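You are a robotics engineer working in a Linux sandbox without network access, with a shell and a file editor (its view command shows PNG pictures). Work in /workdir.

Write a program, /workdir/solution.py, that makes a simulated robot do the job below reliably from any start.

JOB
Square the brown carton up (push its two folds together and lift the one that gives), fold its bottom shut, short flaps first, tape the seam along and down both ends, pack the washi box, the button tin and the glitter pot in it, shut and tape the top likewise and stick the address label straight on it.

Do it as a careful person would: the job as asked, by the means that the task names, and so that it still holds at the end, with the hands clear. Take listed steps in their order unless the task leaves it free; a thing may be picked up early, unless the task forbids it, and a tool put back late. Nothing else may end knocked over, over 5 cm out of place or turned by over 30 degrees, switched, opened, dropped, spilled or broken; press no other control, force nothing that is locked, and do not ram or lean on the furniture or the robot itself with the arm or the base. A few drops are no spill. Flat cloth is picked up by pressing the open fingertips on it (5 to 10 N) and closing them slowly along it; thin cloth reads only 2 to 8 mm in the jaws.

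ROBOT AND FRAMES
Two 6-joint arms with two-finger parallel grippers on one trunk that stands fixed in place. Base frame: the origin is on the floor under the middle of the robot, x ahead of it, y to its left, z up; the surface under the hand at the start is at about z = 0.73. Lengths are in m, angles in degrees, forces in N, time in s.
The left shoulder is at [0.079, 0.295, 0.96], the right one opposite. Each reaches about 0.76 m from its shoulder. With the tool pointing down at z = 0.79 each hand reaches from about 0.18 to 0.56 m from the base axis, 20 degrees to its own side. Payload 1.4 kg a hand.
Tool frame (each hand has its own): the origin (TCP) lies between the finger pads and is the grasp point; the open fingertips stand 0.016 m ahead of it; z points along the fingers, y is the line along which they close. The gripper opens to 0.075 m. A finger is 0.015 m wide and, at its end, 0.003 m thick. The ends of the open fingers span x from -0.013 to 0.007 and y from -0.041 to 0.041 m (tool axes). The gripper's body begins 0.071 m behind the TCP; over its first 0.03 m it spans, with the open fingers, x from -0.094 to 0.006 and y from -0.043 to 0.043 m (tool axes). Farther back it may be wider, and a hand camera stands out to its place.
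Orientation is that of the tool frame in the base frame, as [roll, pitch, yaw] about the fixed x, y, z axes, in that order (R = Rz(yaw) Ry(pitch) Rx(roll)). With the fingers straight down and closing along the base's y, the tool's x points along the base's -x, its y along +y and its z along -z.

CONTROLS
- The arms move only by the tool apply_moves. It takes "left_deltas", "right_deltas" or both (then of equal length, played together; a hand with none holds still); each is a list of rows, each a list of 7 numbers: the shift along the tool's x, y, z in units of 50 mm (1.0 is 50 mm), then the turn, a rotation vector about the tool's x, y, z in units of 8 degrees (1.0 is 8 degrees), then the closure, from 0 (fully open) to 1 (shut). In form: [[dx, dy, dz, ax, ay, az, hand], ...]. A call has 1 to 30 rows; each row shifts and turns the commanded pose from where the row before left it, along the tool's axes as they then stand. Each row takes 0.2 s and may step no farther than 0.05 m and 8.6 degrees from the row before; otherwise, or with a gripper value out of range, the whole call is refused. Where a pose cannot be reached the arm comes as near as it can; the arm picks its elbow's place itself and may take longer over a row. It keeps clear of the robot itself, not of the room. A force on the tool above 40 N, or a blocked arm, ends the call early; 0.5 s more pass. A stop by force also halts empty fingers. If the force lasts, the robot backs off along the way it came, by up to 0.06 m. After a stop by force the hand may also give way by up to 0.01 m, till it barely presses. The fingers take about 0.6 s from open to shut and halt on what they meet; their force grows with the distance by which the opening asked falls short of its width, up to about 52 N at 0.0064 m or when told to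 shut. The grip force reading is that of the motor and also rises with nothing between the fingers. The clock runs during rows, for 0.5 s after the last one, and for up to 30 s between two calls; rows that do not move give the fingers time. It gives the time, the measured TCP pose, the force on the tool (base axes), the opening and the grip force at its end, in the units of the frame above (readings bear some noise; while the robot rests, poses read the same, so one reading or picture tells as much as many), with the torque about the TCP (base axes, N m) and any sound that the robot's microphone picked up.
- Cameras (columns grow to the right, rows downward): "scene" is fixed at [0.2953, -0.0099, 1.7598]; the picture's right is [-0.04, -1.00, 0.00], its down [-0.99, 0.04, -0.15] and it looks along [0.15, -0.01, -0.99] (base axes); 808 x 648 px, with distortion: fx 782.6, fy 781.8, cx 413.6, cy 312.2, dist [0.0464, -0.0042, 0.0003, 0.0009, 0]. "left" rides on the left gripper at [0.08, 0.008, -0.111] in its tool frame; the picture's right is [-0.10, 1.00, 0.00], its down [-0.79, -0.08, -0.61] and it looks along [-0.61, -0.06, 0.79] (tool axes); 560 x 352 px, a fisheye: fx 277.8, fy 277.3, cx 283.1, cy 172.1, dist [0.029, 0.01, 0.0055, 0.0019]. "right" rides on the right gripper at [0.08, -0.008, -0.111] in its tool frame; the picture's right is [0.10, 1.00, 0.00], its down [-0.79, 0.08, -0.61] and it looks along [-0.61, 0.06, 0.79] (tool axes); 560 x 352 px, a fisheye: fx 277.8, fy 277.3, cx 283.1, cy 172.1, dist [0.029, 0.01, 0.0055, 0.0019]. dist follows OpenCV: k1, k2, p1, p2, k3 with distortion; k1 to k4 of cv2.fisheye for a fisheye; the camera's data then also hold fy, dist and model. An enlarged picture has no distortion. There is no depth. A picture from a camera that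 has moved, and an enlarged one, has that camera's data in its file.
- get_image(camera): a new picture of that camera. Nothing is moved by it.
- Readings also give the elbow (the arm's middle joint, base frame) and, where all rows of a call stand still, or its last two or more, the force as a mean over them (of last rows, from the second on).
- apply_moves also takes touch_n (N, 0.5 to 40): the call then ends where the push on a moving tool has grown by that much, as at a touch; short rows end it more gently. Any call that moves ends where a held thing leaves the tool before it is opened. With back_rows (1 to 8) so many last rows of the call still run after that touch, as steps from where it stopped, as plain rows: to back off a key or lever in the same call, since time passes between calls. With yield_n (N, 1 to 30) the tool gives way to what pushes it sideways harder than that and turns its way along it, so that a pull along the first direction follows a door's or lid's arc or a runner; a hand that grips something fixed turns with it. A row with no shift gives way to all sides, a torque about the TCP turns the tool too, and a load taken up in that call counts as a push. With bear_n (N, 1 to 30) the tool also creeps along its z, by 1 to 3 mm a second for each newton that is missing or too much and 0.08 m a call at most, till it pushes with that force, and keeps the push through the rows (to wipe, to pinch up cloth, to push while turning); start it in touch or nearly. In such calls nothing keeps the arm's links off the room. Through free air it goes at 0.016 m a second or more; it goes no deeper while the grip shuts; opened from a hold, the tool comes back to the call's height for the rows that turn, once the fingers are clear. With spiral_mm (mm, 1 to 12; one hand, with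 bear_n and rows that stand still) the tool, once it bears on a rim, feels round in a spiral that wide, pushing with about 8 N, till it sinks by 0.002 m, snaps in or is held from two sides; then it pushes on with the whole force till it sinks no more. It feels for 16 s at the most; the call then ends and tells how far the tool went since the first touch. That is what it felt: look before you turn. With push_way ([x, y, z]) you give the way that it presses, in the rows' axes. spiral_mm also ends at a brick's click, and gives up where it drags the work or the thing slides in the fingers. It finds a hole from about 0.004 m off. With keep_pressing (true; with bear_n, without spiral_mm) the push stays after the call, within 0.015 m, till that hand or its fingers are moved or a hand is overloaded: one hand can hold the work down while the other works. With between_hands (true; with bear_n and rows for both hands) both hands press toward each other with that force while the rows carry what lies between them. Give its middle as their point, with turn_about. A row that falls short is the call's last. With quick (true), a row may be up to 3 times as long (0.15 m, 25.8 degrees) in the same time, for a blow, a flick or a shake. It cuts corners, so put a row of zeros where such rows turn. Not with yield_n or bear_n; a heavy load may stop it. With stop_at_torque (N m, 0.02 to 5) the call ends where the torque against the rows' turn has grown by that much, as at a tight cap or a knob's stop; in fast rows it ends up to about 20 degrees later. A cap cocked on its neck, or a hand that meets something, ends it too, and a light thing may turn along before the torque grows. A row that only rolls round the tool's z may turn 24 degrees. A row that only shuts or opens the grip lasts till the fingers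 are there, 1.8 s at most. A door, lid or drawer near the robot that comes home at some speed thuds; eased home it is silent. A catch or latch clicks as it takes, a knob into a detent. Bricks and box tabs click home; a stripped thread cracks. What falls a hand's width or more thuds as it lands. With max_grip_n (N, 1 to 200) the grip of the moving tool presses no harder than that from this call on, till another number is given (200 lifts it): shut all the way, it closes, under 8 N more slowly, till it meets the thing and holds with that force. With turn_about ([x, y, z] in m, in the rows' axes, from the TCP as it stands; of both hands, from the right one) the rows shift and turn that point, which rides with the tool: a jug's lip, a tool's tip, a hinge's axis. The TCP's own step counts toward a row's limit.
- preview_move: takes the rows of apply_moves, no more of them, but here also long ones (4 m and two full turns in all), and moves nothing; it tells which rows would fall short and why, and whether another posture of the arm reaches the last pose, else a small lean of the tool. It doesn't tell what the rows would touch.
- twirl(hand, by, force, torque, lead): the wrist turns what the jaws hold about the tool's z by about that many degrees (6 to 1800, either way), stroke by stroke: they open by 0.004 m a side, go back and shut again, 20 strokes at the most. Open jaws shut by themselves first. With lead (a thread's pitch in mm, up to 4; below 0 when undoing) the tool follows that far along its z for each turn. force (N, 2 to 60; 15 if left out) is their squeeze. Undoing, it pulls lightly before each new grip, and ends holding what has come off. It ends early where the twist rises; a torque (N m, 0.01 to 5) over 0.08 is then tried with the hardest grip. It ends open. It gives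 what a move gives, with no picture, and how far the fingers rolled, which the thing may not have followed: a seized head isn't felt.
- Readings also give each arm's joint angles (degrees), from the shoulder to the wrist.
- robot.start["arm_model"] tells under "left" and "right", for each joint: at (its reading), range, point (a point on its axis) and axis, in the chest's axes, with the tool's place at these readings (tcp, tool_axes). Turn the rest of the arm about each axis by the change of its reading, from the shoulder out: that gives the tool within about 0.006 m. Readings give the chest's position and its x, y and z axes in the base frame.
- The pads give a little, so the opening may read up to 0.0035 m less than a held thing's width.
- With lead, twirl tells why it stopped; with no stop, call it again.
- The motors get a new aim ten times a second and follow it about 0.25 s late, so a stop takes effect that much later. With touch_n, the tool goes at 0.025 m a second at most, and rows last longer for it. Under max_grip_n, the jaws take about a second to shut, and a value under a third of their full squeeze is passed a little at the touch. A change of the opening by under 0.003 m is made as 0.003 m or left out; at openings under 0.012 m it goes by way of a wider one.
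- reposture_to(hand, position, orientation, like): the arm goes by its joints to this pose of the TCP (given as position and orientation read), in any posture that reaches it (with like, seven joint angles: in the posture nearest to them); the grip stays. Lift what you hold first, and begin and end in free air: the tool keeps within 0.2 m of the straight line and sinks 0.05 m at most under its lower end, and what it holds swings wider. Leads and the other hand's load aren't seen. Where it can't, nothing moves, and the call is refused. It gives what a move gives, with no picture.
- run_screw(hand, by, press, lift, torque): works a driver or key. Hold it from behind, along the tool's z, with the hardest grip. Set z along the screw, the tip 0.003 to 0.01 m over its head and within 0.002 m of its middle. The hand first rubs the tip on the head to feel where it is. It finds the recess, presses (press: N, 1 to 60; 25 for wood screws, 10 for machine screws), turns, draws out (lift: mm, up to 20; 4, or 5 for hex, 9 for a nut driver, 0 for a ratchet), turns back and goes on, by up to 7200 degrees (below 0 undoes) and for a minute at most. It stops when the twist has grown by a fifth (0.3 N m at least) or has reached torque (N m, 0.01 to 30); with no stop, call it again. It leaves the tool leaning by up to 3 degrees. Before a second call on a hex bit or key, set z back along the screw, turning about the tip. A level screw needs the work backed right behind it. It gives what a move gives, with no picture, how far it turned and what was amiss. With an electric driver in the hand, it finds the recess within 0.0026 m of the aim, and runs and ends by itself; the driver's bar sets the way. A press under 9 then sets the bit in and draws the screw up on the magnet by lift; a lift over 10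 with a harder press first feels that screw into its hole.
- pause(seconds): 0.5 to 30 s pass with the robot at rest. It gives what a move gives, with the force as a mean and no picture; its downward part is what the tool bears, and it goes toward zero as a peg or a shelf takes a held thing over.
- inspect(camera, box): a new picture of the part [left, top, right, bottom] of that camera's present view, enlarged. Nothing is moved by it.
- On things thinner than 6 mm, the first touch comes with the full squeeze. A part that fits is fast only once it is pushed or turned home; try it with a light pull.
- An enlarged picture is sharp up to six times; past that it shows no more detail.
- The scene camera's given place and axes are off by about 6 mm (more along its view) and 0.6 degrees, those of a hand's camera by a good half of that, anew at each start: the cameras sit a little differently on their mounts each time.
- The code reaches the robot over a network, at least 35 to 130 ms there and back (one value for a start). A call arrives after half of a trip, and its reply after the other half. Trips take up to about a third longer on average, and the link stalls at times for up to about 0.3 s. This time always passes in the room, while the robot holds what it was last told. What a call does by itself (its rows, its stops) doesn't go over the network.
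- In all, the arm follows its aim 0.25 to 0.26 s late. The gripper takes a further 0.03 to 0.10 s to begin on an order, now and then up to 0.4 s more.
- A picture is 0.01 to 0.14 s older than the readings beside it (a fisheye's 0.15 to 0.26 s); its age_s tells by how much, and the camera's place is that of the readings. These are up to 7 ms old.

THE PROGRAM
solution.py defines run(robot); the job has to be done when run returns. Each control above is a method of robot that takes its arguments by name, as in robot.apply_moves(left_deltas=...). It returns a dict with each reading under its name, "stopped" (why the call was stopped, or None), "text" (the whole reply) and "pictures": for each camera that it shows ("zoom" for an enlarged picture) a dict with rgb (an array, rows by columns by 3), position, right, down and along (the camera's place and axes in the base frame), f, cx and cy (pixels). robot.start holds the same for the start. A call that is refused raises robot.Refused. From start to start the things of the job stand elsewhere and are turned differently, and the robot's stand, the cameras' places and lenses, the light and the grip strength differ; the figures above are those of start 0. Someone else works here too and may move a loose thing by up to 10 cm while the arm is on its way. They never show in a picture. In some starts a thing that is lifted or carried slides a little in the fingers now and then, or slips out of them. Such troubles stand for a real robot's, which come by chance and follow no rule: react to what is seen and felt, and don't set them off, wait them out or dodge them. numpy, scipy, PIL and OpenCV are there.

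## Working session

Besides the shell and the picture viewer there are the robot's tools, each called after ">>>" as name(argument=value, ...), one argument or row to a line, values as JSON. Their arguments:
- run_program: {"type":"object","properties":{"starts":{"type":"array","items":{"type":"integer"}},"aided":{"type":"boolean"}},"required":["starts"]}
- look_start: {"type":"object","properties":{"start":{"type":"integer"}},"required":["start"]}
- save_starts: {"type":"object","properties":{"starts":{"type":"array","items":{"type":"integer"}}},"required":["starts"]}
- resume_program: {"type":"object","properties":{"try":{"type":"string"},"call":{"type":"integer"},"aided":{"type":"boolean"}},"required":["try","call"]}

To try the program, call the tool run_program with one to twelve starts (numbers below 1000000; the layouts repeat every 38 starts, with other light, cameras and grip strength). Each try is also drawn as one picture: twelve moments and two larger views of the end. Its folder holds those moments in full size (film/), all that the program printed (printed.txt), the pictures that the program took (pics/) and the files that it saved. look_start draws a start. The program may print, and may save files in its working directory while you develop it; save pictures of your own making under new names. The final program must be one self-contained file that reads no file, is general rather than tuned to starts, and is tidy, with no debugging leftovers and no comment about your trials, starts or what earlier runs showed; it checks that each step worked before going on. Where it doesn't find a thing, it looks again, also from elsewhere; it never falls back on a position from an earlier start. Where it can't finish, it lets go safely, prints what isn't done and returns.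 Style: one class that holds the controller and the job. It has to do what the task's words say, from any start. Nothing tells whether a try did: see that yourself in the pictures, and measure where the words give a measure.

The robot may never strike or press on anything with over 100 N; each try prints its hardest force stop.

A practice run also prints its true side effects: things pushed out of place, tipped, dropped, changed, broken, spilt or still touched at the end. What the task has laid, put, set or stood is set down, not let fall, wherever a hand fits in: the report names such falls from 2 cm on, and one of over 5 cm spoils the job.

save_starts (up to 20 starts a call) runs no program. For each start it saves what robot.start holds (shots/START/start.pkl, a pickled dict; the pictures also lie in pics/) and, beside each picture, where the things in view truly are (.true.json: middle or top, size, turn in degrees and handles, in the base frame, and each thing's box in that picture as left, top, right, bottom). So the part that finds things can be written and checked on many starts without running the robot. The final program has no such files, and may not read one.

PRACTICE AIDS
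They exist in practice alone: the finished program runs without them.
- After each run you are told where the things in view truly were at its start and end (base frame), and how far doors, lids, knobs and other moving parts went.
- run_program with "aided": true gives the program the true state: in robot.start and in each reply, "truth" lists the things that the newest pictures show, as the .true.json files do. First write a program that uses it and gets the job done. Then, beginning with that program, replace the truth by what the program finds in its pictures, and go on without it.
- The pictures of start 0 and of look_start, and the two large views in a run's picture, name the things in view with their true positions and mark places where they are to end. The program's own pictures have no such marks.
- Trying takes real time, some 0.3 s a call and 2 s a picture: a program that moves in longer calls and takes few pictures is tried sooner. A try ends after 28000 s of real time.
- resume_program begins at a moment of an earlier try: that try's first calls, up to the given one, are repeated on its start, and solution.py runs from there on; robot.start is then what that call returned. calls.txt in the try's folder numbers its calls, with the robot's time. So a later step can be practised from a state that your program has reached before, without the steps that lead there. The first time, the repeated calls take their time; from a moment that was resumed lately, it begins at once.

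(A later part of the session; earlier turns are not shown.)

```bash
cd /workdir && wc -l src/*.py dev/*.py && cat src/10_geo.py src/15_vis.py
```

```text
   186 src/10_geo.py
    63 src/15_vis.py
   207 src/16_fit.py
   114 src/20_ctl.py
    37 src/30_see.py
   228 src/40_carton.py
    85 src/50_tape.py
   138 src/60_pack.py
   118 src/70_label.py
    91 src/80_job.py
    10 dev/aik.py
    27 dev/cam.py
    31 dev/caps.py
    23 dev/dry.py
    49 dev/dry2.py
    58 dev/ds.py
    22 dev/geo.py
    72 dev/kin.py
    22 dev/lay.py
    14 dev/lib0.py
   215 dev/lib1.py
    21 dev/mont.py
   165 dev/wrap.py
  1996 total
"""Squares up, closes, packs, tapes and labels a carton with two arms."""
from collections import namedtuple

import cv2
import numpy as np
from scipy import ndimage, optimize
from scipy.spatial.transform import Rotation

X, Y, Z = np.eye(3)
DOWN = np.diag([-1.0, 1.0, -1.0])
HANDS = ('left', 'right')
SIDE = {'left': 1, 'right': -1}
OPEN, SHUT = 0.0, 1.0
JOINT_RANGE = np.array([[-148, 173], [-88, 118], [2, 175], [-88, 88], [2, 178], [-118, 118]])
STIFFNESS = np.array([300, 300, 300, 25, 14, 12])
FINGERTIP = 0.016

TABLE = 0.73
HALF_LENGTH, HALF_WIDTH, WALL, FLAP, CARD = 0.1134, 0.0833, 0.096, 0.08, 0.0035
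HEADING = 15
ROLLER, ROLLER_RADIUS = np.array([0.231, -0.034, 0.0]), 0.012
GUN_GRIP, GUN_MIDDLE, GUN_WEIGHT = np.array([0.035, 0.0, -0.007]), np.array([0.11, 0.012, 0.0]), 4.9
MAT, FLOOR = TABLE + 0.006, TABLE + 0.008
GOODS = {'washi box': (0.1, 0.046, 0.028), 'button tin': (0.052, 0.052, 0.032), 'glitter pot': (0.042, 0.042, 0.05)}
SLOTS = {'washi box': (-0.032, -0.032, 0), 'button tin': (-0.028, 0.064, -20), 'glitter pot': (0.03, -0.006, 0)}
HANDLE_HEIGHT, HANDLE_WIDTH = TABLE + 0.029, 0.022
LABEL_HEIGHT, LABEL_OFFSET = TABLE + 0.081, 0.036
LABEL = 0.076, 0.114, 0
GUN_ROLL = np.array([0.126, 0.027, 0.024])
FINGERS = np.array([(x, side * y, z) for side in (1, -1) for x, y, z in (
    (0.007, 0.003, 0.016), (-0.006, 0.003, 0.016), (0.01, 0.009, -0.015), (0.012, 0.016, -0.05), (-0.066, 0.008, -0.05))])
UPENDED, UPRIGHT = TABLE + 0.177, TABLE + 0.097


def unit(vector):
    return np.asarray(vector, float) / np.linalg.norm(vector)


def sin(degrees):
    return np.sin(np.radians(degrees))


def cos(degrees):
    return np.cos(np.radians(degrees))


def wrap(degrees, period=360):
    return (degrees + period / 2) % period - period / 2


def turn(axis, degrees):
    x, y, z = unit(axis)
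    cross = np.array([[0, -z, y], [z, 0, -x], [-y, x, 0]])
    return np.eye(3) + sin(degrees) * cross + (1 - cos(degrees)) * cross @ cross


def turn_vector(axes):
    return Rotation.from_matrix(axes).as_rotvec(degrees=True)


def axes_from(z, x):
    z = unit(z)
    x = unit(x - z * (x @ z))
    return np.column_stack([x, np.cross(z, x), z])


def tip(point, axes):
    """The tool pose that puts the fingertips at a point."""
    return np.asarray(point, float) - FINGERTIP * axes[:, 2], axes


def leaning(hand, sideways, forward, yaw=0):
    """Tool axes with the fingers down, tilted toward the other hand and away from the robot."""
    return turn(Z, yaw) @ turn(X, -SIDE[hand] * sideways) @ turn(Y, -forward) @ DOWN


def slanting(hand, slope, forward, yaw):
    """Tool axes with the fingers sloping down toward the other hand, closing level, the camera on top."""
    return turn(Z, yaw) @ turn(Y, -forward) @ turn(X, -SIDE[hand] * (90 - slope)) @ turn(Z, -90 * -SIDE[hand]) @ DOWN


def joints(hand, position, axes):
    """Joint angles for a tool pose, and the arm's stretch (over 1: out of reach)."""
    mirror = -SIDE[hand]
    wrist = position - axes @ [0.044, 0, 0.1664] - [0.06, -0.3 * mirror, 0.96]
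    heading = np.degrees(np.arctan2(wrist[1], wrist[0]))
    local = turn(Z, -heading) @ axes
    pitch, yaw = np.arctan2(-local[2, 2], local[0, 2]), np.arcsin(np.clip(local[1, 2], -1, 1))
    out = np.hypot(*wrist[:2]) - 0.02 - 0.074 * np.cos(pitch)
    up = wrist[2] + 0.074 * np.sin(pitch)
    upper, fore, span = 0.264, 0.25224, np.hypot(out, up)
    shoulder = np.arctan2(out, up) - np.arccos(np.clip((upper**2 + span**2 - fore**2) / (2 * upper * span), -1, 1))
    elbow = np.pi + 0.24018 - np.arccos(np.clip((upper**2 + fore**2 - span**2) / (2 * upper * fore), -1, 1))
    back = np.array([np.sin(pitch), 0, np.cos(pitch)]) @ local
    roll = np.arctan2(back[1], -back[0])
    rest = np.degrees([shoulder, elbow, pitch - shoulder - elbow + np.pi / 2, np.pi / 2 - mirror * yaw, mirror * roll])
    return np.r_[mirror * heading, rest], span / (upper + fore)


def tool_pose(hand, angles):
    """The tool pose for joint angles."""
    mirror = -SIDE[hand]
    heading, shoulder, elbow, bend, yaw, roll = angles
    forearm = shoulder + elbow - 13.761
    arm = turn(Z, mirror * heading)
    link = arm @ turn(Y, shoulder + elbow + bend - 90)
    axes = link @ turn(Z, mirror * (90 - yaw)) @ axes_from(X, -Z) @ turn(Z, mirror * roll)
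    wrist = arm @ (0.02 * X + 0.264 * turn(Y, shoulder) @ Z + 0.25224 * turn(Y, forearm) @ Z) + 0.074 * link @ X
    return wrist + [0.06, -0.3 * mirror, 0.96] + axes @ [0.044, 0, 0.1664], axes


def margin(hand, position, axes):
    """How far a pose lies inside the arm's reach, in about degrees."""
    angles, stretch = joints(hand, position, axes)
    return min((angles - JOINT_RANGE[:, 0]).min(), (JOINT_RANGE[:, 1] - angles).min(), (1 - stretch) * 500)


NUDGES = [turn(axis, by) for axis in (X, Y, Z, X + Y, X - Y, X + Z, X - Z, Y + Z, Y - Z) for by in (2, -2)]


def eased(hand, position, axes, pivot):
    """The pose, tilted about a point of the tool as far as is needed to reach it."""
    point = position + axes @ pivot
    for _ in range(30):
        if margin(hand, point - axes @ pivot, axes) >= 2:
            break
        axes = max((nudge @ axes for nudge in NUDGES), key=lambda a: margin(hand, point - a @ pivot, a))
    return point - axes @ pivot, axes


def pushing(hand, position, axes, forces):
    """The aim at which the soft arm, at this pose, exerts the forces, each given with its point on the tool."""
    angles = joints(hand, position, axes)[0]
    poses = [tool_pose(hand, angles + step) for step in np.vstack([np.zeros(6), np.eye(6)])]
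    torque = np.zeros(6)
    for point, force in forces:
        places = np.array([p + a @ point for p, a in poses])
        torque += np.degrees(places[1:] - places[0]) @ force
    if not torque.any():
        return position, axes
    return tool_pose(hand, np.clip(angles + np.degrees(torque / STIFFNESS), *(JOINT_RANGE + [1, -1]).T))


# An upright box: the middle of its top, its turn, and its length, width and height.
Block = namedtuple('Block', 'top yaw size')

# The open hand as balls in the tool's axes: x, y, z and radius. The first two are the fingertips.
HAND_BALLS = np.array([(x, side * y, z, radius) for x, y, z, radius in (
    (-0.003, 0.038, 0.012, 0.007), (0, 0.038, -0.02, 0.008), (-0.025, 0.038, -0.012, 0.008), (-0.05, 0.038, -0.036, 0.008),
    (-0.08, 0.036, -0.064, 0.01), (-0.08, 0.03, -0.088, 0.016), (-0.008, 0.03, -0.088, 0.016), (-0.044, 0.01, -0.125, 0.04),
    (-0.044, 0.01, -0.17, 0.04), (0.04, 0, -0.122, 0.01), (0.088, 0.005, -0.12, 0.02)) for side in (1, -1)])


def distance(points, block):
    local = (points - block.top) @ turn(Z, block.yaw)
    local[..., :2] = abs(local[..., :2]) - np.array(block.size[:2]) / 2
    return np.linalg.norm(np.maximum(local, 0), axis=-1)


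def balls(position, axes):
    return position + HAND_BALLS[:, :3] @ axes.T


def swept(hand, start, end, count):
    """Poses on the way between two sets of joint angles, raised at the shoulder where the hand would dip."""
    way = np.linspace(start, end, count + 1)
    lowest = np.array([balls(*tool_pose(hand, angles))[:, 2].min() for angles in way])
    way[:, 1] -= 150 * np.maximum(np.linspace(lowest[0], lowest[-1], count + 1) - lowest, 0)
    return [tool_pose(hand, angles) for angles in way[1:]]


def gap(pose, other):
    """The least gap between two hands."""
    apart = np.linalg.norm(balls(*pose)[:, None] - balls(*other), axis=-1)
    return (apart - HAND_BALLS[:, 3] - HAND_BALLS[:, 3:]).min()


def clearance(position, axes, blocks):
    """The least gap between the hand and the blocks or the mat."""
    points, radii = balls(position, axes), HAND_BALLS[:, 3]
    return min((points[:, 2] - MAT - radii)[6:].min(), *((distance(points, block) - radii).min() for block in blocks))


PARKED = {hand: tip([0.06, 0.3 * SIDE[hand], 1.04] + radius * turn(Z, heading) @ X, leaning(hand, 0, 35, heading))
          for hand, heading, radius in (('left', -3, 0.22), ('right', -100, 0.3))}
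CARRYING_HOLD, TAPING_HOLD = turn(Y, -25) @ DOWN, turn(Y, -20) @ turn(Z, 180) @ DOWN


def project(camera, points):
    way = np.asarray(points, float) - camera['position']
    x, y, z = (way @ camera[axis] for axis in ('right', 'down', 'along'))
    k, z = camera.get('dist'), np.maximum(z, 0.01)
    if camera.get('model') == 'fisheye':
        radius = np.hypot(x, y) + 1e-9
        angle = np.arctan2(radius, z)
        scale = angle * np.polyval([*k[::-1], 1], angle**2) / radius
    else:
        square = (x * x + y * y) / z**2
        scale = (1 if k is None else 1 + k[0] * square + k[1] * square**2) / z
    return np.stack([camera['cx'] + camera['f'] * scale * x, camera['cy'] + camera.get('fy', camera['f']) * scale * y], axis=-1)


def sample(camera, image, points):
    """The values of an image where a grid of points shows in it, NaN outside of it."""
    pixels = project(camera, points).astype(np.float32)
    return cv2.remap(image, pixels[..., 0], pixels[..., 1], cv2.INTER_LINEAR, borderValue=(np.nan,) * 3)


def grid(xs, ys, z):
    return np.stack(np.broadcast_arrays(xs[:, None], ys[None], z), axis=-1)


def tints(rgb):
    """For each pixel, the logarithms of red over green, of green over blue, and of green."""
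    red, green, blue = cv2.split(np.log(cv2.GaussianBlur(rgb.astype(np.float32), (0, 0), 0.8) + 4))
    return cv2.merge([red - green, green - blue, green])


def table_tint(camera):
    seen = sample(camera, tints(camera['rgb']), grid(np.arange(0.37, 0.72, 0.005), np.arange(-0.7, 0.42, 0.005), TABLE))
    seen = seen[seen[..., 2] > np.nanpercentile(seen[..., 2], 90) - 0.6]
    tint = np.median(seen, axis=0)
    for _ in range(8):
        tint = np.median(seen[np.linalg.norm(seen[:, :2] - tint[:2], axis=1) < 0.08], axis=0)
    return tint


def steps(profile, width):
    """For each place of a profile, the mean of the values after it less that of the ones before."""
    return ndimage.correlate1d(profile, np.repeat([-1, 1], width) / width, mode='nearest')


def find_room(camera):
    """The table's front edge, and the wall and the standing leaflet as blocks."""
    xs, ys = np.arange(0.1, 1.0, 0.004), np.arange(-0.5, 0.7, 0.004)
    seen = sample(camera, camera['tints'], grid(xs, ys, TABLE))
    warmth, light = seen[..., 0] + seen[..., 1], seen[..., 2]
    rise = np.nan_to_num(steps(light.T, 3).T.clip(-0.2, 0.2) * (ndimage.shift(warmth, (-3, 0), order=0) > -0.1))
    edge = xs[np.argmax(rise[:, ys < 0.4].sum(axis=1) * (xs > 0.16) * (xs < 0.42))]
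    wood = (abs(warmth) < 0.09) & (light > -0.5) & (xs > edge)[:, None]
    wall = max(0.41, ys[wood.sum(axis=0) > 10].max())
    white = (warmth < -0.15) & (light > -0.45) & (abs(xs - edge - 0.475) < 0.155)[:, None] & (ys < wall - 0.25)
    parts, _ = ndimage.label(ndimage.binary_opening(white, np.ones((3, 3))))
    rows, columns = np.nonzero(parts == np.argmax(np.bincount(parts.ravel())[1:]) + 1)
    hull = cv2.approxPolyDP(cv2.convexHull(np.float32([xs[rows], ys[columns]]).T.copy()), 0.008, True)[:, 0]
    left, right = max(zip(hull, np.roll(hull, -1, axis=0)), key=lambda ends: ends[0][1] - ends[1][1])
    yaw = np.degrees(np.arctan2(right[0] - left[0], left[1] - right[1]))
    leaflet = Block(np.r_[left, TABLE + 0.28] + turn(Z, yaw) @ [0.12, -0.21, 0], yaw, (0.22, 0.42, 0.28))
    return edge, Block(np.array([0.5, wall + 0.06, 1.5]), 0, (1.5, 0.2, 1)), leaflet
```

```bash
cd /workdir && cat src/16_fit.py
```

```text
CORNERS = np.array([(x, y, z) for x in (1, -1) for y in (1, -1) for z in (1, -1)])
CIRCLE = np.array([(cos(angle), sin(angle), 0) for angle in range(0, 360, 20)])


def cuboid(top, yaw, size):
    return top + ((CORNERS - Z) * size / 2) @ turn(Z, yaw).T


def cylinder(top, radius, height):
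    return np.vstack([top + radius * CIRCLE, top + radius * CIRCLE - height * Z])


def panels(eye, centre, axes, shear, upper=(0, 0, 0, 0), lower=0):
    """The carton's walls and flaps in the order in which they cover each other, seen from a point above.

    upper gives the angles of the left, right, near and far flap at one end, lower that of all at the other."""
    across, end = np.array([sin(shear), -cos(shear), 0]), np.array([cos(shear), sin(shear), 0])
    out, half = np.array([end, -end, -X, X]), np.array([0.08 * across, 0.08 * across, 0.11 * Y, 0.11 * Y])
    middle = half[::-1] * [[1], [-1], [-1], [1]] + CARD / 2 * out
    boards = [(middle, half, np.tile(WALL / 2 * Z, (4, 1)), CARD / 2 * out)]
    for up, fold in ((Z, np.c_[list(upper)]), (-Z, lower)):
        reach = FLAP / 2 * (cos(fold) * up - sin(fold) * out)
        boards.append((middle + np.outer([0.046, 0.046, 0.049, 0.049], up) + reach, 0.98 * half, reach,
                       CARD / 2 * (cos(fold) * out + sin(fold) * up)))
    boards = np.vstack(np.swapaxes(boards, 1, 2)) @ axes.T
    boards = boards[np.argsort(boards[:, 0] @ ((eye - centre) * [1, 1, 5]))]
    return centre + boards[:, :1] + CORNERS @ boards[:, 1:]


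def shrunk(camera, factor):
    return dict(camera, tints=cv2.resize(camera['tints'], None, fx=1 / factor, fy=1 / factor, interpolation=cv2.INTER_AREA),
                f=camera['f'] / factor, fy=camera.get('fy', camera['f']) / factor,
                cx=(camera['cx'] + 0.5) / factor - 0.5, cy=(camera['cy'] + 0.5) / factor - 0.5)


def render(camera, parts):
    """An image that shows convex parts, each given by its corners, as their numbers from 1 on."""
    image = np.zeros(camera['tints'].shape[:2], np.uint8)
    pixels = np.int32(16 * project(camera, np.vstack(parts)))
    for number, corners in enumerate(np.split(pixels, np.cumsum([len(part) for part in parts[:-1]], dtype=int)), 1):
        cv2.fillConvexPoly(image, cv2.convexHull(corners), number, shift=4)
    return image


def above(values, level, width):
    """1 where values lie well above a level, -1 where they lie well below it."""
    return np.clip((values - level) / width, -1, 1)


def climb(score, starts, strides):
    """The values of the highest score, sought from the best of some starts."""
    simplex = max(starts, key=score) + np.vstack([np.zeros(len(strides)), np.diag(strides)])
    return optimize.minimize(lambda trial: -score(trial), simplex[0], method='Nelder-Mead',
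                             options={'initial_simplex': simplex, 'maxfev': 20 * len(strides)}).x


def card_scorer(camera, factor, masked, model):
    """A function that tells how well a model of panels agrees with a picture in colour, shading and edges.

    The colour counts neither in deep shadow nor on the masked parts of the room, which are as brown as card."""
    def edges(axis):
        slope = np.diff(cv2.GaussianBlur(light, (0, 0), 0.7), axis=axis)
        return 6 / factor * (cv2.GaussianBlur(np.tanh(abs(slope) / 0.06), (0, 0), 1) - 0.2)

    def score(values):
        parts = model(*values)
        image, normals = render(camera, parts), (parts[:, 0] - parts[:, 1]) / CARD
        upward = normals[:, 2] * np.sign((normals * (camera['position'] - parts[:, 0])).sum(axis=1))
        shading = cv2.LUT(image, np.resize(np.float32([0, *above(upward, 0.3, 0.3)]), 256))
        return (np.vdot(gain, image > 0) + 0.3 * np.vdot(bright, shading)
                + np.vdot(across, image[:, 1:] != image[:, :-1]) + np.vdot(down, image[1:] != image[:-1]))

    camera = shrunk(camera, factor)
    red, yellow, light = cv2.split(camera['tints'])
    gain = above(red + yellow, np.interp(light, [-1.2, -0.5], [0.03, 0.09]), 0.05) * np.clip(light + 1.9, 0, 1)
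    gain = np.where(render(camera, masked) > 0, np.minimum(gain, 0.15), gain).astype(np.float32)
    bright, down, across = above(light, -0.55, 0.2), edges(0), edges(1)
    return score


def fit_tube(camera, masked, starts):
    """Score, middle of the lower long wall, yaw and shear of the carton where it lies on its side."""
    def model(x, y, yaw, shear):
        shear = np.clip(shear, 2, 135)
        return panels(camera['position'], np.array([x, y, TABLE + CARD + 0.08 * sin(shear)]), turn(Z, yaw) @ turn(Y, -90), shear)

    rough, fine = (card_scorer(camera, factor, masked, model) for factor in (4, 2))
    x, y, yaw, shear = values = climb(fine, [climb(rough, starts, (0.02, 0.02, 8, 16))], (0.005, 0.005, 2, 4))
    shear = np.clip(shear, 2, 135)
    return fine(values), np.array([x, y, TABLE]) + 0.08 * cos(shear) * turn(Z, yaw) @ Y, yaw, shear


def fit_carton(camera, masked, level, near):
    """Score, rim, yaw, shear and flap angles of the carton where it stands."""
    def model(x, y, yaw, ends, *flaps):
        return panels(camera['position'], np.array([x, y, level - WALL / 2]), turn(Z, yaw), 90 + ends - yaw, flaps, 90 * (level == UPRIGHT))

    def placed(flaps):
        x, y, yaw = climb(lambda v: rough([*v, v[2], *flaps]), [(*(near[:2] + shift), 0) for shift in (0, *0.08 * CIRCLE[::3, :2])],
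                          (0.025, 0.025, 20))
        return max((moved(rough, [(x, y, yaw + sector + by, yaw + sector + by) for by in (-15, 0, 15)], flaps, 0.008)
                    for sector in (0, 45, 90, 135)), key=rough)

    def moved(score, starts, flaps, stride):
        return np.r_[climb(lambda v: score([*v, *flaps]), starts, stride * np.array([1, 1, 700, 700])), flaps]

    rough, fine = (card_scorer(camera, factor, masked, model) for factor in (4, 2))
    values = max(map(placed, ((0, 0, 0, 0), (68, 68, -2, -2), (88, 88, 52, 52), (90, 90, 90, 90))), key=rough)
    values = moved(fine, [values[:4]], values[4:], 0.003)
    for flap in range(7, 3, -1):
        other = max((np.r_[values[:flap], angle, values[flap + 1:]] for angle in range(-30, 91, 4)), key=fine)
        if fine(other) > fine(values) + 5 * abs(other - values).sum():
            values = other
    x, y, yaw, ends, *_ = values = moved(fine, [values[:4]], values[4:], 0.002)
    return fine(values), np.array([x, y, level]), wrap(yaw, 180), 90 + ends - yaw, values[[4, 5, 6, 7] if abs(wrap(yaw)) < 90 else [5, 4, 7, 6]]


def hues(camera):
    """For each colour of the job's things, how clearly each pixel shows it, from -1 to 1."""
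    red, yellow, light = cv2.split(camera['tints'])
    grey, bright = above(-red - yellow, 0.1, 0.06), above(cv2.morphologyEx(light, cv2.MORPH_CLOSE, np.ones((5, 5))), -0.45, 0.2)
    return {'washi box': above(np.minimum(yellow - 2 * red, yellow), 0.17, 0.1),
            'button tin': above(-red, 0.27, 0.1),
            'glitter pot': above(np.minimum(red - yellow, -1.3 * yellow), 0.35, 0.15),
            'red': above(np.minimum(red - yellow, 1.5 * red + yellow), 0.2, 0.1),
            'orange': above(np.minimum(yellow, 2 * red), 0.2, 0.1),
            'brown': above(red + yellow, 0.09, 0.05),
            'grey': grey, 'white': np.minimum(grey, bright), 'dark': np.minimum(grey, -bright),
            'hidden': 0.45 * np.minimum(above(-red - yellow, -0.05, 0.06), above(-light, 0.9, 0.3)) - 0.55}


def spots(camera, gain, width, near, reach):
    """The few points, level with a point and within reach of it, round which the gain is highest."""
    points, count = grid(*(np.arange(middle - far, middle + far, 0.004) for middle, far in zip(near, reach)), near[2]), int(width / 0.004)
    mean = ndimage.gaussian_filter(np.nan_to_num(sample(camera, gain, points), nan=-1), count / 3, mode='constant', cval=-1)
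    peaks = mean == ndimage.maximum_filter(mean, count)
    return points[peaks][np.argsort(-mean[peaks])[:4]]


def fit_solids(camera, gains, model, starts, strides):
    """The values at which each of a model's parts best covers its gain, and the mean gain under them."""
    def score(values):
        image = render(camera, model(*values))
        return sum(np.vdot(gain, image == number) for number, gain in enumerate(gains, 1))

    values = climb(score, [climb(score, starts, strides)], np.array(strides) / 3)
    return values, score(values) / (np.count_nonzero(render(camera, model(*values))) + 50)


def fit_thing(camera, name, near, reach):
    """One of the goods as a block, or None where the picture does not show it within reach of a point."""
    def model(x, y, yaw=0):
        top = np.array([x, y, near[2]])
        return [cylinder(top, size[0] / 2, size[2]) if rounded else cuboid(top, yaw, size)]

    size, seen = GOODS[name], hues(camera)
    rounded = size[0] == size[1]
    radius = int(0.008 * camera['f'] / np.linalg.norm(camera['position'] - near))
    gain = cv2.morphologyEx(np.maximum(seen[name], 0.6 * seen['white'] - 0.4), cv2.MORPH_CLOSE,
                            cv2.getStructuringElement(cv2.MORPH_ELLIPSE, (2 * radius + 1,) * 2))
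    gain = np.maximum(gain, seen['hidden'])
    starts = [(x, y, yaw)[:3 - rounded] for x, y, _ in spots(camera, seen[name], size[0], near, reach)[:1] for yaw in range(-90, 90, 20)]
    (x, y, *yaw), share = fit_solids(camera, [gain], model, starts, (0.008, 0.008, 10)[:3 - rounded])
    coloured = np.vdot(seen[name] > 0, render(camera, model(x, y, *yaw)).astype(float)) > 80
    return Block(np.array([x, y, near[2]]), sum(yaw), size) if share > 0.3 and coloured else None


def feeder_parts(middle, yaw):
    """The mat, the feeder and the label on it as blocks, given the middle of the label."""
    return [Block(np.r_[middle[:2], z] + ahead * turn(Z, yaw) @ Y, yaw, size) for ahead, z, size in (
        (-0.072, MAT, (0.17, 0.32, 0)), (0.026, LABEL_HEIGHT, (0.12, 0.118, 0.075)), (0, LABEL_HEIGHT, LABEL))]


def fit_feeder(camera, near, reach):
    """Middle and yaw of the label on its feeder, or None."""
    seen = hues(camera)
    starts = [(x, y, yaw) for dark in spots(camera, seen['dark'], 0.16, np.r_[near[:2], LABEL_HEIGHT], reach)
              for x, y, _ in spots(camera, seen['white'], 0.09, dark, (0.1, 0.1))[:1] for yaw in range(-180, 180, 12)]
    (x, y, yaw), share = fit_solids(camera, [0.5 * seen['brown'], seen['dark'], 1.5 * seen['white']],
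                                    lambda x, y, yaw: [cuboid(*part) for part in feeder_parts((x, y), yaw)], starts, (0.01, 0.01, 6))
    return (np.array([x, y, LABEL_HEIGHT]), yaw) if share > 0.33 else None


def fit_gun(camera, handle, yaw):
    """Middle of the handle and yaw of the lying tape gun, or None. It is sought round where it should be."""
    def model(x, y, yaw):
        top = np.array([x, y, HANDLE_HEIGHT]) + turn(Z, yaw) @ GUN_ROLL
        return [cylinder(top, 0.0535, 0.048), cylinder(top, 0.037, 0), cuboid([x, y, HANDLE_HEIGHT + 0.017], yaw, (0.125, HANDLE_WIDTH, 0.034))]

    seen = hues(camera)
    orange, red = (np.maximum(seen[hue], seen['hidden']) for hue in ('orange', 'red'))
    starts = [(*(handle + shift)[:2], yaw + by) for shift in (0, *0.012 * CIRCLE[::3], *0.025 * CIRCLE[::2]) for by in (-8, 0, 8)]
    starts += [(*(hub - turn(Z, turned) @ GUN_ROLL)[:2], turned) for turned in range(-180, 180, 6)
               for hub in spots(camera, seen['red'], 0.07, handle + turn(Z, yaw) @ GUN_ROLL, (0.3, 0.3))]
    (x, y, yaw), share = fit_solids(camera, [0.5 * orange, 0.5 * red, red], model, starts, (0.006, 0.006, 4))
    return (np.array([x, y, HANDLE_HEIGHT]), wrap(yaw)) if share > 0.25 else None


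def fit_fingers(camera, position, axes):
    """The shift, across the line of sight, from where the shut fingers are read to be to where they show."""
    across = np.array([camera['right'], camera['down']])
    window = render(camera, [position + FINGERTIP * axes[:, 2] + 0.035 * CIRCLE[:, :2] @ across])
    starts = grid(*[np.arange(-0.024, 0.025, 0.008)] * 2, 0).reshape(-1, 3)[:, :2]
    return fit_solids(camera, [hues(camera)['grey'] * window], lambda *shift: [position + FINGERS @ axes.T + shift @ across],
                      starts, (0.004, 0.004))[0] @ across
```

```bash
cd /workdir && cat src/20_ctl.py src/30_see.py
```

```text
class Packer:
    """Drives both arms through the job. A move that is stopped raises InterruptedError,
    and a step that cannot be finished RuntimeError."""

    def __init__(self, robot):
        self.robot = robot
        self.now = robot.start
        self.aim = {hand: self.pose(hand) for hand in HANDS}
        self.closure = {hand: OPEN for hand in HANDS}
        self.goal = dict(self.aim)
        self.sag = {hand: (np.zeros(3), np.eye(3)) for hand in HANDS}
        self.push = {hand: np.zeros(3) for hand in HANDS}
        self.pivot = {hand: FINGERTIP * Z for hand in HANDS}
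        self.load = {hand: (np.zeros(3), np.zeros(3)) for hand in HANDS}
        self.hold = None
        self.things = {}
        self.wood = {}

    # Moving

    def pose(self, hand):
        axes = Rotation.from_euler('xyz', self.now[hand + '_orientation'], degrees=True).as_matrix()
        return np.array(self.now[hand + '_position'], float), axes

    def tip_of(self, hand):
        position, axes = self.pose(hand)
        return position + axes @ self.pivot[hand]

    def play(self, poses, **limits):
        count = max(map(len, poses.values()))
        for first in range(0, count, 30):
            deltas = {}
            for hand, way in poses.items():
                rows = deltas[hand + '_deltas'] = []
                for position, axes in way[first:first + 30]:
                    at, facing = self.aim[hand]
                    rows.append([*(facing.T @ (position - at) / 0.05).tolist(),
                                 *(turn_vector(facing.T @ axes) / 8).tolist(), float(self.closure[hand])])
                    self.aim[hand] = position, axes
            self.now = self.robot.apply_moves(**deltas, **limits)
            if self.now['stopped'] or any(' hand out' in key for key in self.now):
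                for hand in poses:
                    self.aim[hand] = self.goal[hand] = self.pose(hand)
                raise InterruptedError(self.now['stopped'] or 'a pose was out of reach')

    def move(self, step=0.03, degrees=7, **ways):
        """Takes each named hand straight through a pose or a list of poses, in step with the other.

        A pose may carry a third item, the force with which the hand pushes from there on."""
        ways = {hand: way if isinstance(way, list) else [way] for hand, way in ways.items()}
        poses = {hand: [self.aim[hand]] for hand in ways}
        for index in range(max(map(len, ways.values()))):
            legs = {}
            for hand, way in ways.items():
                position, axes, *push = way[min(index, len(way) - 1)]
                self.push[hand] = push[0] if push else self.push[hand]
                self.goal[hand] = position, axes = eased(hand, position, axes, self.pivot[hand])
                droop, twist = self.sag[hand]
                position, axes = eased(hand, position + droop, twist @ axes, self.pivot[hand])
                position, axes = pushing(hand, position, axes, [(self.pivot[hand], self.push[hand]), self.load[hand]])
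                at, facing = poses[hand][-1]
                legs[hand] = at, facing, position - at, turn_vector(facing.T @ axes)
            count = max(1, *(int(np.ceil(max(np.linalg.norm(shift) / step, np.linalg.norm(roll) / degrees) - 1e-6))
                             for _, _, shift, roll in legs.values()))
            for hand, (at, facing, shift, roll) in legs.items():
                poses[hand] += [(at + part * shift, facing @ Rotation.from_rotvec(part * roll, degrees=True).as_matrix())
                                for part in np.arange(1, count + 1) / count]
        self.play({hand: way[1:] for hand, way in poses.items()})

    def swing(self, **goals):
        """Takes each named hand to a pose by its joints, through free air."""
        ends = {}
        for hand, goal in goals.items():
            self.sag[hand], self.push[hand] = (np.zeros(3), np.eye(3)), np.zeros(3)
            self.goal[hand] = eased(hand, *goal[:2], self.pivot[hand])
            end = pushing(hand, *self.goal[hand], [self.load[hand]])
            ends[hand] = np.clip(joints(hand, *self.aim[hand])[0], *JOINT_RANGE.T), joints(hand, *end)[0]
        for count in range(1, 200):
            poses = {hand: [self.aim[hand]] + swept(hand, *ends[hand], count) for hand in ends}
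            if all(np.linalg.norm(p[0] - q[0]) < 0.045 and np.linalg.norm(turn_vector(p[1].T @ q[1])) < 8.3
                   for way in poses.values() for p, q in zip(way, way[1:])):
                break
        self.play({hand: way[1:] for hand, way in poses.items()})

    def shift(self, step=0.03, **shifts):
        self.move(step, **{hand: (self.goal[hand][0] + by, self.goal[hand][1]) for hand, by in shifts.items()})

    def lag(self, hand):
        """How far the working point is off its goal."""
        position, axes = self.goal[hand]
        return self.tip_of(hand) - position - axes @ self.pivot[hand]

    def trim(self, *hands):
        """Measures how far the soft arms hang off their goal in free air, and allows for it from here on."""
        for hand in hands:
            (position, axes), (wanted, facing), (droop, twist) = self.pose(hand), self.goal[hand], self.sag[hand]
            self.sag[hand] = droop + 0.8 * (wanted - position), twist @ Rotation.from_rotvec(
                0.8 * turn_vector(facing @ axes.T), degrees=True).as_matrix()
        self.move(**{hand: self.goal[hand] for hand in hands})

    def grip(self, force=200, **closures):
        self.closure.update(closures)
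        self.play({hand: [self.aim[hand]] for hand in closures}, max_grip_n=force)

    def wait(self, seconds):
        self.now = self.robot.pause(seconds=seconds)

    def park(self, *hands):
        """Takes the hands up and aside, out of the scene camera's view."""
        away = {hand: PARKED[hand] for hand in hands or HANDS if np.linalg.norm(self.goal[hand][0] - PARKED[hand][0]) > 0.001}
        if away:
            self.swing(**away)

    # Looking

    def develop(self, name, picture):
        """Adds to a picture its tints, as they differ from that of the table."""
        camera = dict(picture, **{key: np.array(picture[key], float) for key in ('position', 'right', 'down', 'along')})
        if name not in self.wood:
            self.wood[name] = table_tint(camera if name == 'scene' else self.robot.start['pictures'][name])
        return dict(camera, tints=tints(camera['rgb']) - self.wood[name])

    def look(self, point=None, size=0.55):
        """A picture of the scene camera, enlarged round a point where one is given."""
        if point is None:
            return self.develop('scene', self.robot.get_image(camera='scene')['pictures']['scene'])
        camera = self.robot.start['pictures']['scene']
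        way = point - camera['position']
        middle = np.array([camera['cx'], camera['cy']]) + camera['f'] * np.array([way @ camera['right'], way @ camera['down']]) / (way @ camera['along'])
        half, whole = camera['f'] * size / 2 / (way @ camera['along']) * np.array([1, 0.85]), np.array(camera['rgb'].shape[1::-1])
        corner = np.clip(middle - half, 0, np.maximum(whole - 2 * half, 0))
        box = np.r_[corner, np.minimum(corner + 2 * half, whole)].astype(int).tolist()
        return self.develop('scene', self.robot.inspect(camera='scene', box=box)['pictures']['zoom'])

    def glance(self, hand):
        return self.develop(hand, self.robot.get_image(camera=hand)['pictures'][hand])

    def show_fingertips(self, middle, yaw):
        eye = np.array(self.robot.start['pictures']['scene']['position'])
        for hand, along, across, heights in (('left', 0.06, -0.03, (0.2, 0.11)), ('right', -0.2, -0.03, (0.11, 0.2))):
            self.closure[hand] = SHUT
            for height in heights:
                behind = middle + turn(Z, yaw) @ [across, along, 0]
                point = behind + (eye - behind) * height / (eye[2] - TABLE)
                poses = [tip(point, leaning(hand, lean, forward)) for lean in range(-45, 46, 15) for forward in (0, 15, 30)]
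                pose = max(poses, key=lambda pose: abs(pose[1][:, 1] @ unit(eye - point)) + min(margin(hand, *pose) - 8, 0))
                self.swing(**{hand: pose})
                self.look(point, 0.2)
            self.park(hand)
```

```bash
cd /workdir && cat src/40_carton.py
```

```text
    # The carton

    def plant(self, hand):
        """Lowers the fingertips in small steps till they lag behind their aim."""
        least = np.inf
        for _ in range(12):
            self.shift(**{hand: -0.004 * Z})
            lag = self.lag(hand)[2]
            if lag - least > 0.004:
                return self.tip_of(hand)[2]
            least = min(least, lag + 0.001)
        raise RuntimeError('the fingertips did not meet the table')

    def catch_fold(self, spot, along):
        """Pushes the right fingertips from a spot against the fold. False where they pass over it."""
        axes = self.goal['right'][1]
        self.move(right=[tip(spot - 0.01 * along + 0.012 * Z, axes), tip(spot - 0.01 * along, axes)])
        for _ in range(2):
            self.shift(right=0.005 * along)
            self.trim('right')
        reach = (self.tip_of('left') - self.tip_of('right')) @ along - 2 * (HALF_LENGTH + HALF_WIDTH) + 0.035
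        self.shift(0.005, right=reach * along)
        return self.lag('right') @ along < -0.01

    def raise_fold(self, along):
        """Presses the folds together and lifts the right one. False where the carton stays flat."""
        start = {hand: self.tip_of(hand) * [1, 1, 0] + (self.tip_of(hand) - self.lag(hand)) * Z for hand in HANDS}
        stages = ((2, 12), (3, 20), (8, 20), (14, 14), (22, 9), (32, 6), (45, 4))
        left = [(*tip(start['left'], self.goal['left'][1]), -0.85 * force * along) for _, force in stages]
        right = [(*tip(start['right'] + 0.16 * ((1 - cos(angle)) * along + (sin(angle) - sin(2)) * Z),
                       self.goal['right'][1]), force * along) for angle, force in stages]
        self.move(0.008, 3, left=left, right=right)
        if np.linalg.norm(self.tip_of('left') - self.tip_of('right')) < np.linalg.norm(start['left'] - start['right']) - 0.02:
            return True
        self.move(0.012, left=(*left[0][:2], 0 * Z), right=[(*pose[:2], 0 * Z) for pose in right[::-2]])
        return False

    def slide_flat(self, middle, yaw):
        """Draws the flat carton to the work place under two fingertips. middle is that of its lower long wall."""
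        def station(middle, yaw, up):
            return {hand: tip(middle + turn(Z, yaw) @ [-0.03, along, 0] + up * Z, leaning(hand, 12, 18))
                    for hand, along in (('left', 0.04), ('right', -0.19))}

        self.closure.update(left=SHUT, right=SHUT)
        self.swing(**station(middle, yaw, 0.16))
        self.move(**station(middle, yaw, 0.035))
        self.trim(*HANDS)
        self.move(**station(middle, yaw, 0.022))
        for hand in HANDS:
            self.plant(hand)
        depth = {hand: self.tip_of(hand)[2] - self.lag(hand)[2] - TABLE for hand in HANDS}
        self.move(0.012, **{hand: [station(middle + (self.place - middle) * part, yaw * (1 - part), depth[hand])[hand]
                                   for part in (0.33, 0.67, 1)] for hand in HANDS})
        self.shift(0.012, **{hand: -self.lag(hand) * [1, 1, 0] for hand in HANDS})
        self.shift(left=0.12 * Z, right=0.12 * Z)

    def square_up(self, middle, yaw):
        """Opens the flat carton into a tube and bends it past square, so that it springs back to nearly square."""
        along = turn(Z, yaw) @ Y
        axes = {'left': leaning('left', 32, 8, yaw), 'right': leaning('right', 20, 0, yaw)}
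        spot = {'left': middle + 0.126 * along, 'right': middle - 0.287 * along}
        self.closure.update(left=SHUT, right=SHUT)
        self.swing(**{hand: tip(spot[hand] + 0.16 * Z, axes[hand]) for hand in HANDS})
        self.move(**{hand: tip(spot[hand] + 0.028 * Z, axes[hand]) for hand in HANDS})
        self.trim(*HANDS)
        self.shift(left=-0.014 * Z, right=-0.014 * Z)
        self.plant('left')
        spot['right'][2] = self.plant('right') + 0.012
        for _ in range(7):
            if not self.catch_fold(spot['right'], along):
                spot['right'][2] -= 0.002
            elif self.raise_fold(along):
                break
            else:
                spot['right'][2] += 0.0025
        else:
            raise RuntimeError('the carton did not open')

        def wall(angle):
            return 0.16 * (sin(angle) * Z - cos(angle) * along)

        def corner(angle, squeeze, press):
            return (*tip(hinge + wall(angle), leaning('right', np.interp(angle, [45, 85], [20, 32]), 5, yaw)),
                    squeeze * along - press * unit(wall(angle)))

        hinge = self.goal['right'][0] + FINGERTIP * self.goal['right'][1][:, 2] - wall(45)
        self.move(0.012, right=[corner(58, 4, 0), corner(72, 3, 1), corner(85, 1, 4), corner(95, 0, 5)])
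        self.move(left=(self.goal['left'][0] + 0.025 * (along + Z), self.goal['left'][1], 0 * Z))
        self.shift(left=0.09 * along + 0.2 * Z)
        self.move(0.012, right=[corner(angle, 0, 5) for angle in (105, 115, 125, 135)])
        self.wait(15)
        self.move(0.015, right=[corner(angle, 0, 4) for angle in (120, 105, 92)])
        position, axes, _ = corner(88, 0, 0)
        self.move(right=(position + 0.05 * Z, axes, 0 * Z))

    def stand_up(self, crease, yaw):
        """Takes the lying tube by its upper flap, hinged at crease, and rears it onto its far end."""
        def held(crease, pitch, yaw=0):
            axes = axes_from(turn(Z, yaw) @ turn(Y, pitch) @ X, -turn(Z, yaw) @ Y)
            return crease - 0.05 * axes[:, 2], axes

        def reared(angle):
            return self.place - HALF_WIDTH * X + turn(Y, angle) @ [-FLAP - WALL - 0.004, 0, 0.16]

        ahead, axes = turn(Z, yaw) @ X, held(crease, 28, yaw)[1]
        mouth = crease - 0.047 * ahead + 0.01 * Z
        self.closure['right'] = OPEN
        steep = held(crease, np.interp(crease[0], [0.35, 0.41], [45, 28]), yaw)[1]
        self.swing(right=(mouth - 0.065 * ahead + 0.1 * Z, steep))
        self.move(right=(mouth - 0.065 * ahead + 0.005 * Z, steep))
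        self.trim('right')
        self.move(0.012, right=(mouth, axes))
        self.grip(20, right=SHUT)
        self.move(0.015, right=[held(crease + 0.05 * Z - 0.03 * ahead, 42, yaw)] + [
            held(reared(angle), pitch) for angle, pitch in ((30, 55), (45, 68), (60, 80), (75, 82), (90, 82))])
        self.grip(right=0.5)
        self.shift(right=-0.065 * self.goal['right'][1][:, 2])

    def clasp(self, axle, yaw, reach, force=0):
        """Poses of both hands, their fingertips facing each other along an axle."""
        along = turn(Z, yaw) @ Y
        axes = {hand: leaning(hand, 40, 12, 0.8 * yaw) if SIDE[hand] * yaw > 0
                else leaning(hand, 40 + 0.15 * abs(yaw), 12 + 0.45 * abs(yaw)) for hand in HANDS}
        return {hand: (*tip(axle + SIDE[hand] * reach * along, axes[hand]), -SIDE[hand] * force * along) for hand in HANDS}

    def through(self, stations, step=0.02):
        return self.move(step, **{hand: [station[hand] for station in stations] for hand in HANDS})

    def turn_over(self, landing):
        """Lifts the carton between the fingertips so that its bottom swings down, and rolls it onto the table."""
        def held(ahead, height, reach=HALF_LENGTH, force=12):
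            return self.clasp(landing + ahead * X + height * Z, 0, reach, force)

        axle = self.at(-0.018, 0, -0.081)
        self.closure.update(left=SHUT, right=SHUT)
        self.swing(**self.clasp(axle + 0.13 * Z, self.yaw, HALF_LENGTH + 0.05))
        self.move(**self.clasp(axle, self.yaw, HALF_LENGTH + 0.03))
        self.trim(*HANDS)
        self.through([self.clasp(axle + up * Z, self.yaw, HALF_LENGTH, force) for up, force in ((0, 0), (0, 12), (0.075, 12))], 0.008)
        self.through([held(-0.08, 0.17), held(-0.085, 0.148)], 0.012)
        self.wait(1.5)
        self.through([held(-0.045, 0.126), held(-0.005, 0.102), held(0.018, 0.078), held(0.018, 0.078, force=0)], 0.008)
        self.through([held(0.018, 0.08, HALF_LENGTH + 0.035, 0), held(0.018, 0.21, HALF_LENGTH + 0.05, 0)])

    def slide(self, place, by):
        """Takes the standing carton between the fingertips, draws it to a place and turns it.

        Returns the angle by which it was turned, which the reach of the arms may keep below the one asked."""
        grip = wrap(self.yaw + np.clip(by, -16, 16), 90) - np.clip(by, -16, 16)
        half = HALF_LENGTH if abs(wrap(grip - self.yaw, 180)) < 45 else HALF_WIDTH
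        by = np.clip(grip + by, -48, 48) - grip
        middle, clear = self.rim - 0.028 * Z, 0.065 + 0.045 * cos(self.flaps.min())
        way = (place - middle) * [1, 1, 0]
        self.closure.update(left=SHUT, right=SHUT)
        self.swing(**self.clasp(middle + clear * Z, grip, half + 0.035))
        self.move(**self.clasp(middle, grip, half + 0.028))
        self.trim(*HANDS)
        self.move(0.012, **self.clasp(middle, grip, half - 0.01))
        self.through([self.clasp(middle + way * part, grip + by * part, half - 0.01) for part in np.linspace(0.2, 1, 5)]
                     + [self.clasp(middle + way, grip + by, half + 0.025)], 0.012)
        self.move(**self.clasp(middle + way + clear * Z, grip + by, half + 0.03))
        return by

    def arrange(self, place, by):
        """Brings the standing carton to a place and turns it by an angle, in as many goes as it takes."""
        for _ in range(8):
            if abs(by) < 8 and np.linalg.norm((self.rim - place)[:2]) < 0.022:
                return
            before = self.yaw
            asked = self.slide(place, by)
            self.find_carton()
            by -= asked + wrap(self.yaw - before - asked, 180)
        raise RuntimeError('the carton could not be brought into place')

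    def at(self, across, along, up):
        """A point given from the middle of the carton's rim."""
        return self.rim + turn(Z, self.yaw) @ [across, along, up]

    def spread_long_flaps(self):
        """Bends the long flaps a little outward, so that the short ones pass between them."""
        def station(across, up):
            return {'left': tip(self.at(-across, 0.03, up), leaning('left', 38, 0, self.yaw)),
                    'right': tip(self.at(across, 0.03, up), leaning('right', 30, 25, self.yaw))}

        self.closure.update(left=SHUT, right=SHUT)
        self.swing(left=tip(self.at(-0.055, 0.11, 0.12), leaning('left', 38, 0)),
                   right=tip(self.at(0.04, -0.08, 0.12), leaning('right', 30, 25)))
        self.through([station(0.05, 0.11), station(0.05, 0.06)])
        self.through([station(0.112, 0.06), station(0.05, 0.06), station(0.05, 0.11)], 0.012)

    def fold_short_flaps(self):
        def station(angle, radius=0.06):
            return {hand: tip(self.at(0, SIDE[hand] * (0.111 - radius * sin(angle)), radius * cos(angle)),
                              leaning(hand, 28, 15)) for hand in HANDS}

        self.closure.update(left=SHUT, right=SHUT)
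        self.swing(**station(-30, 0.11))
        self.move(**station(-35))
        self.trim(*HANDS)
        self.through([station(angle) for angle in range(-20, 131, 15)], 0.012)
        self.wait(5)
        self.through([station(angle) for angle in (100, 70, 40)] + [station(20, 0.12)])

    def fold_long_flaps(self):
        """The right hand holds the short flaps down till the near flap covers them, then fetches the far one."""
        def near(angle, radius=0.058, force=0, lean=0):
            return (*tip(self.at(radius * sin(angle) - 0.086, 0.07, radius * cos(angle)), leaning('left', 35, lean, self.yaw)),
                    force * turn(Z, self.yaw) @ [cos(angle), 0, -sin(angle)])

        def far(angle, radius=0.06, force=0):
            axes = leaning('right', 35, np.interp(angle, [20, 90], [24, 10]), self.yaw)
            return (*tip(self.at(0.086 - radius * sin(angle), 0.045, radius * cos(angle)), axes),
                    force * turn(Z, self.yaw) @ [-cos(angle), 0, -sin(angle)])

        bar = slanting('right', 48, 10, self.yaw)
        self.swing(left=near(-21, 0.14), right=tip(self.at(0.03, 0.05, 0.12), bar))
        self.trim(*HANDS)
        self.move(0.015, left=near(-28, 0.085), right=tip(self.at(0.03, 0.05, -0.02), bar))
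        self.move(0.008, left=[near(-19, 0.061), near(-6, 0.05), near(20, 0.045), near(48, 0.048)])
        self.move(right=tip(self.at(0.04, 0.012, 0.12), bar))
        self.swing(right=far(0, 0.13))
        self.move(right=[far(-18, 0.12), far(-32, 0.07), far(-10)])
        self.move(0.008, left=[near(55, 0.05, 2), near(65, 0.052, 4), near(78, 0.055, 6), near(92, force=9), near(92, force=9, lean=28)],
                  right=[far(0, force=1), far(2, force=2), far(2, force=1), far(0)])
        self.move(0.012, right=[far(15, force=1), far(35, force=3), far(50, force=4), far(70, force=5), far(92, force=8)])
        self.wait(10)
        self.move(left=near(25, 0.1, lean=15), right=far(20, 0.11))
```

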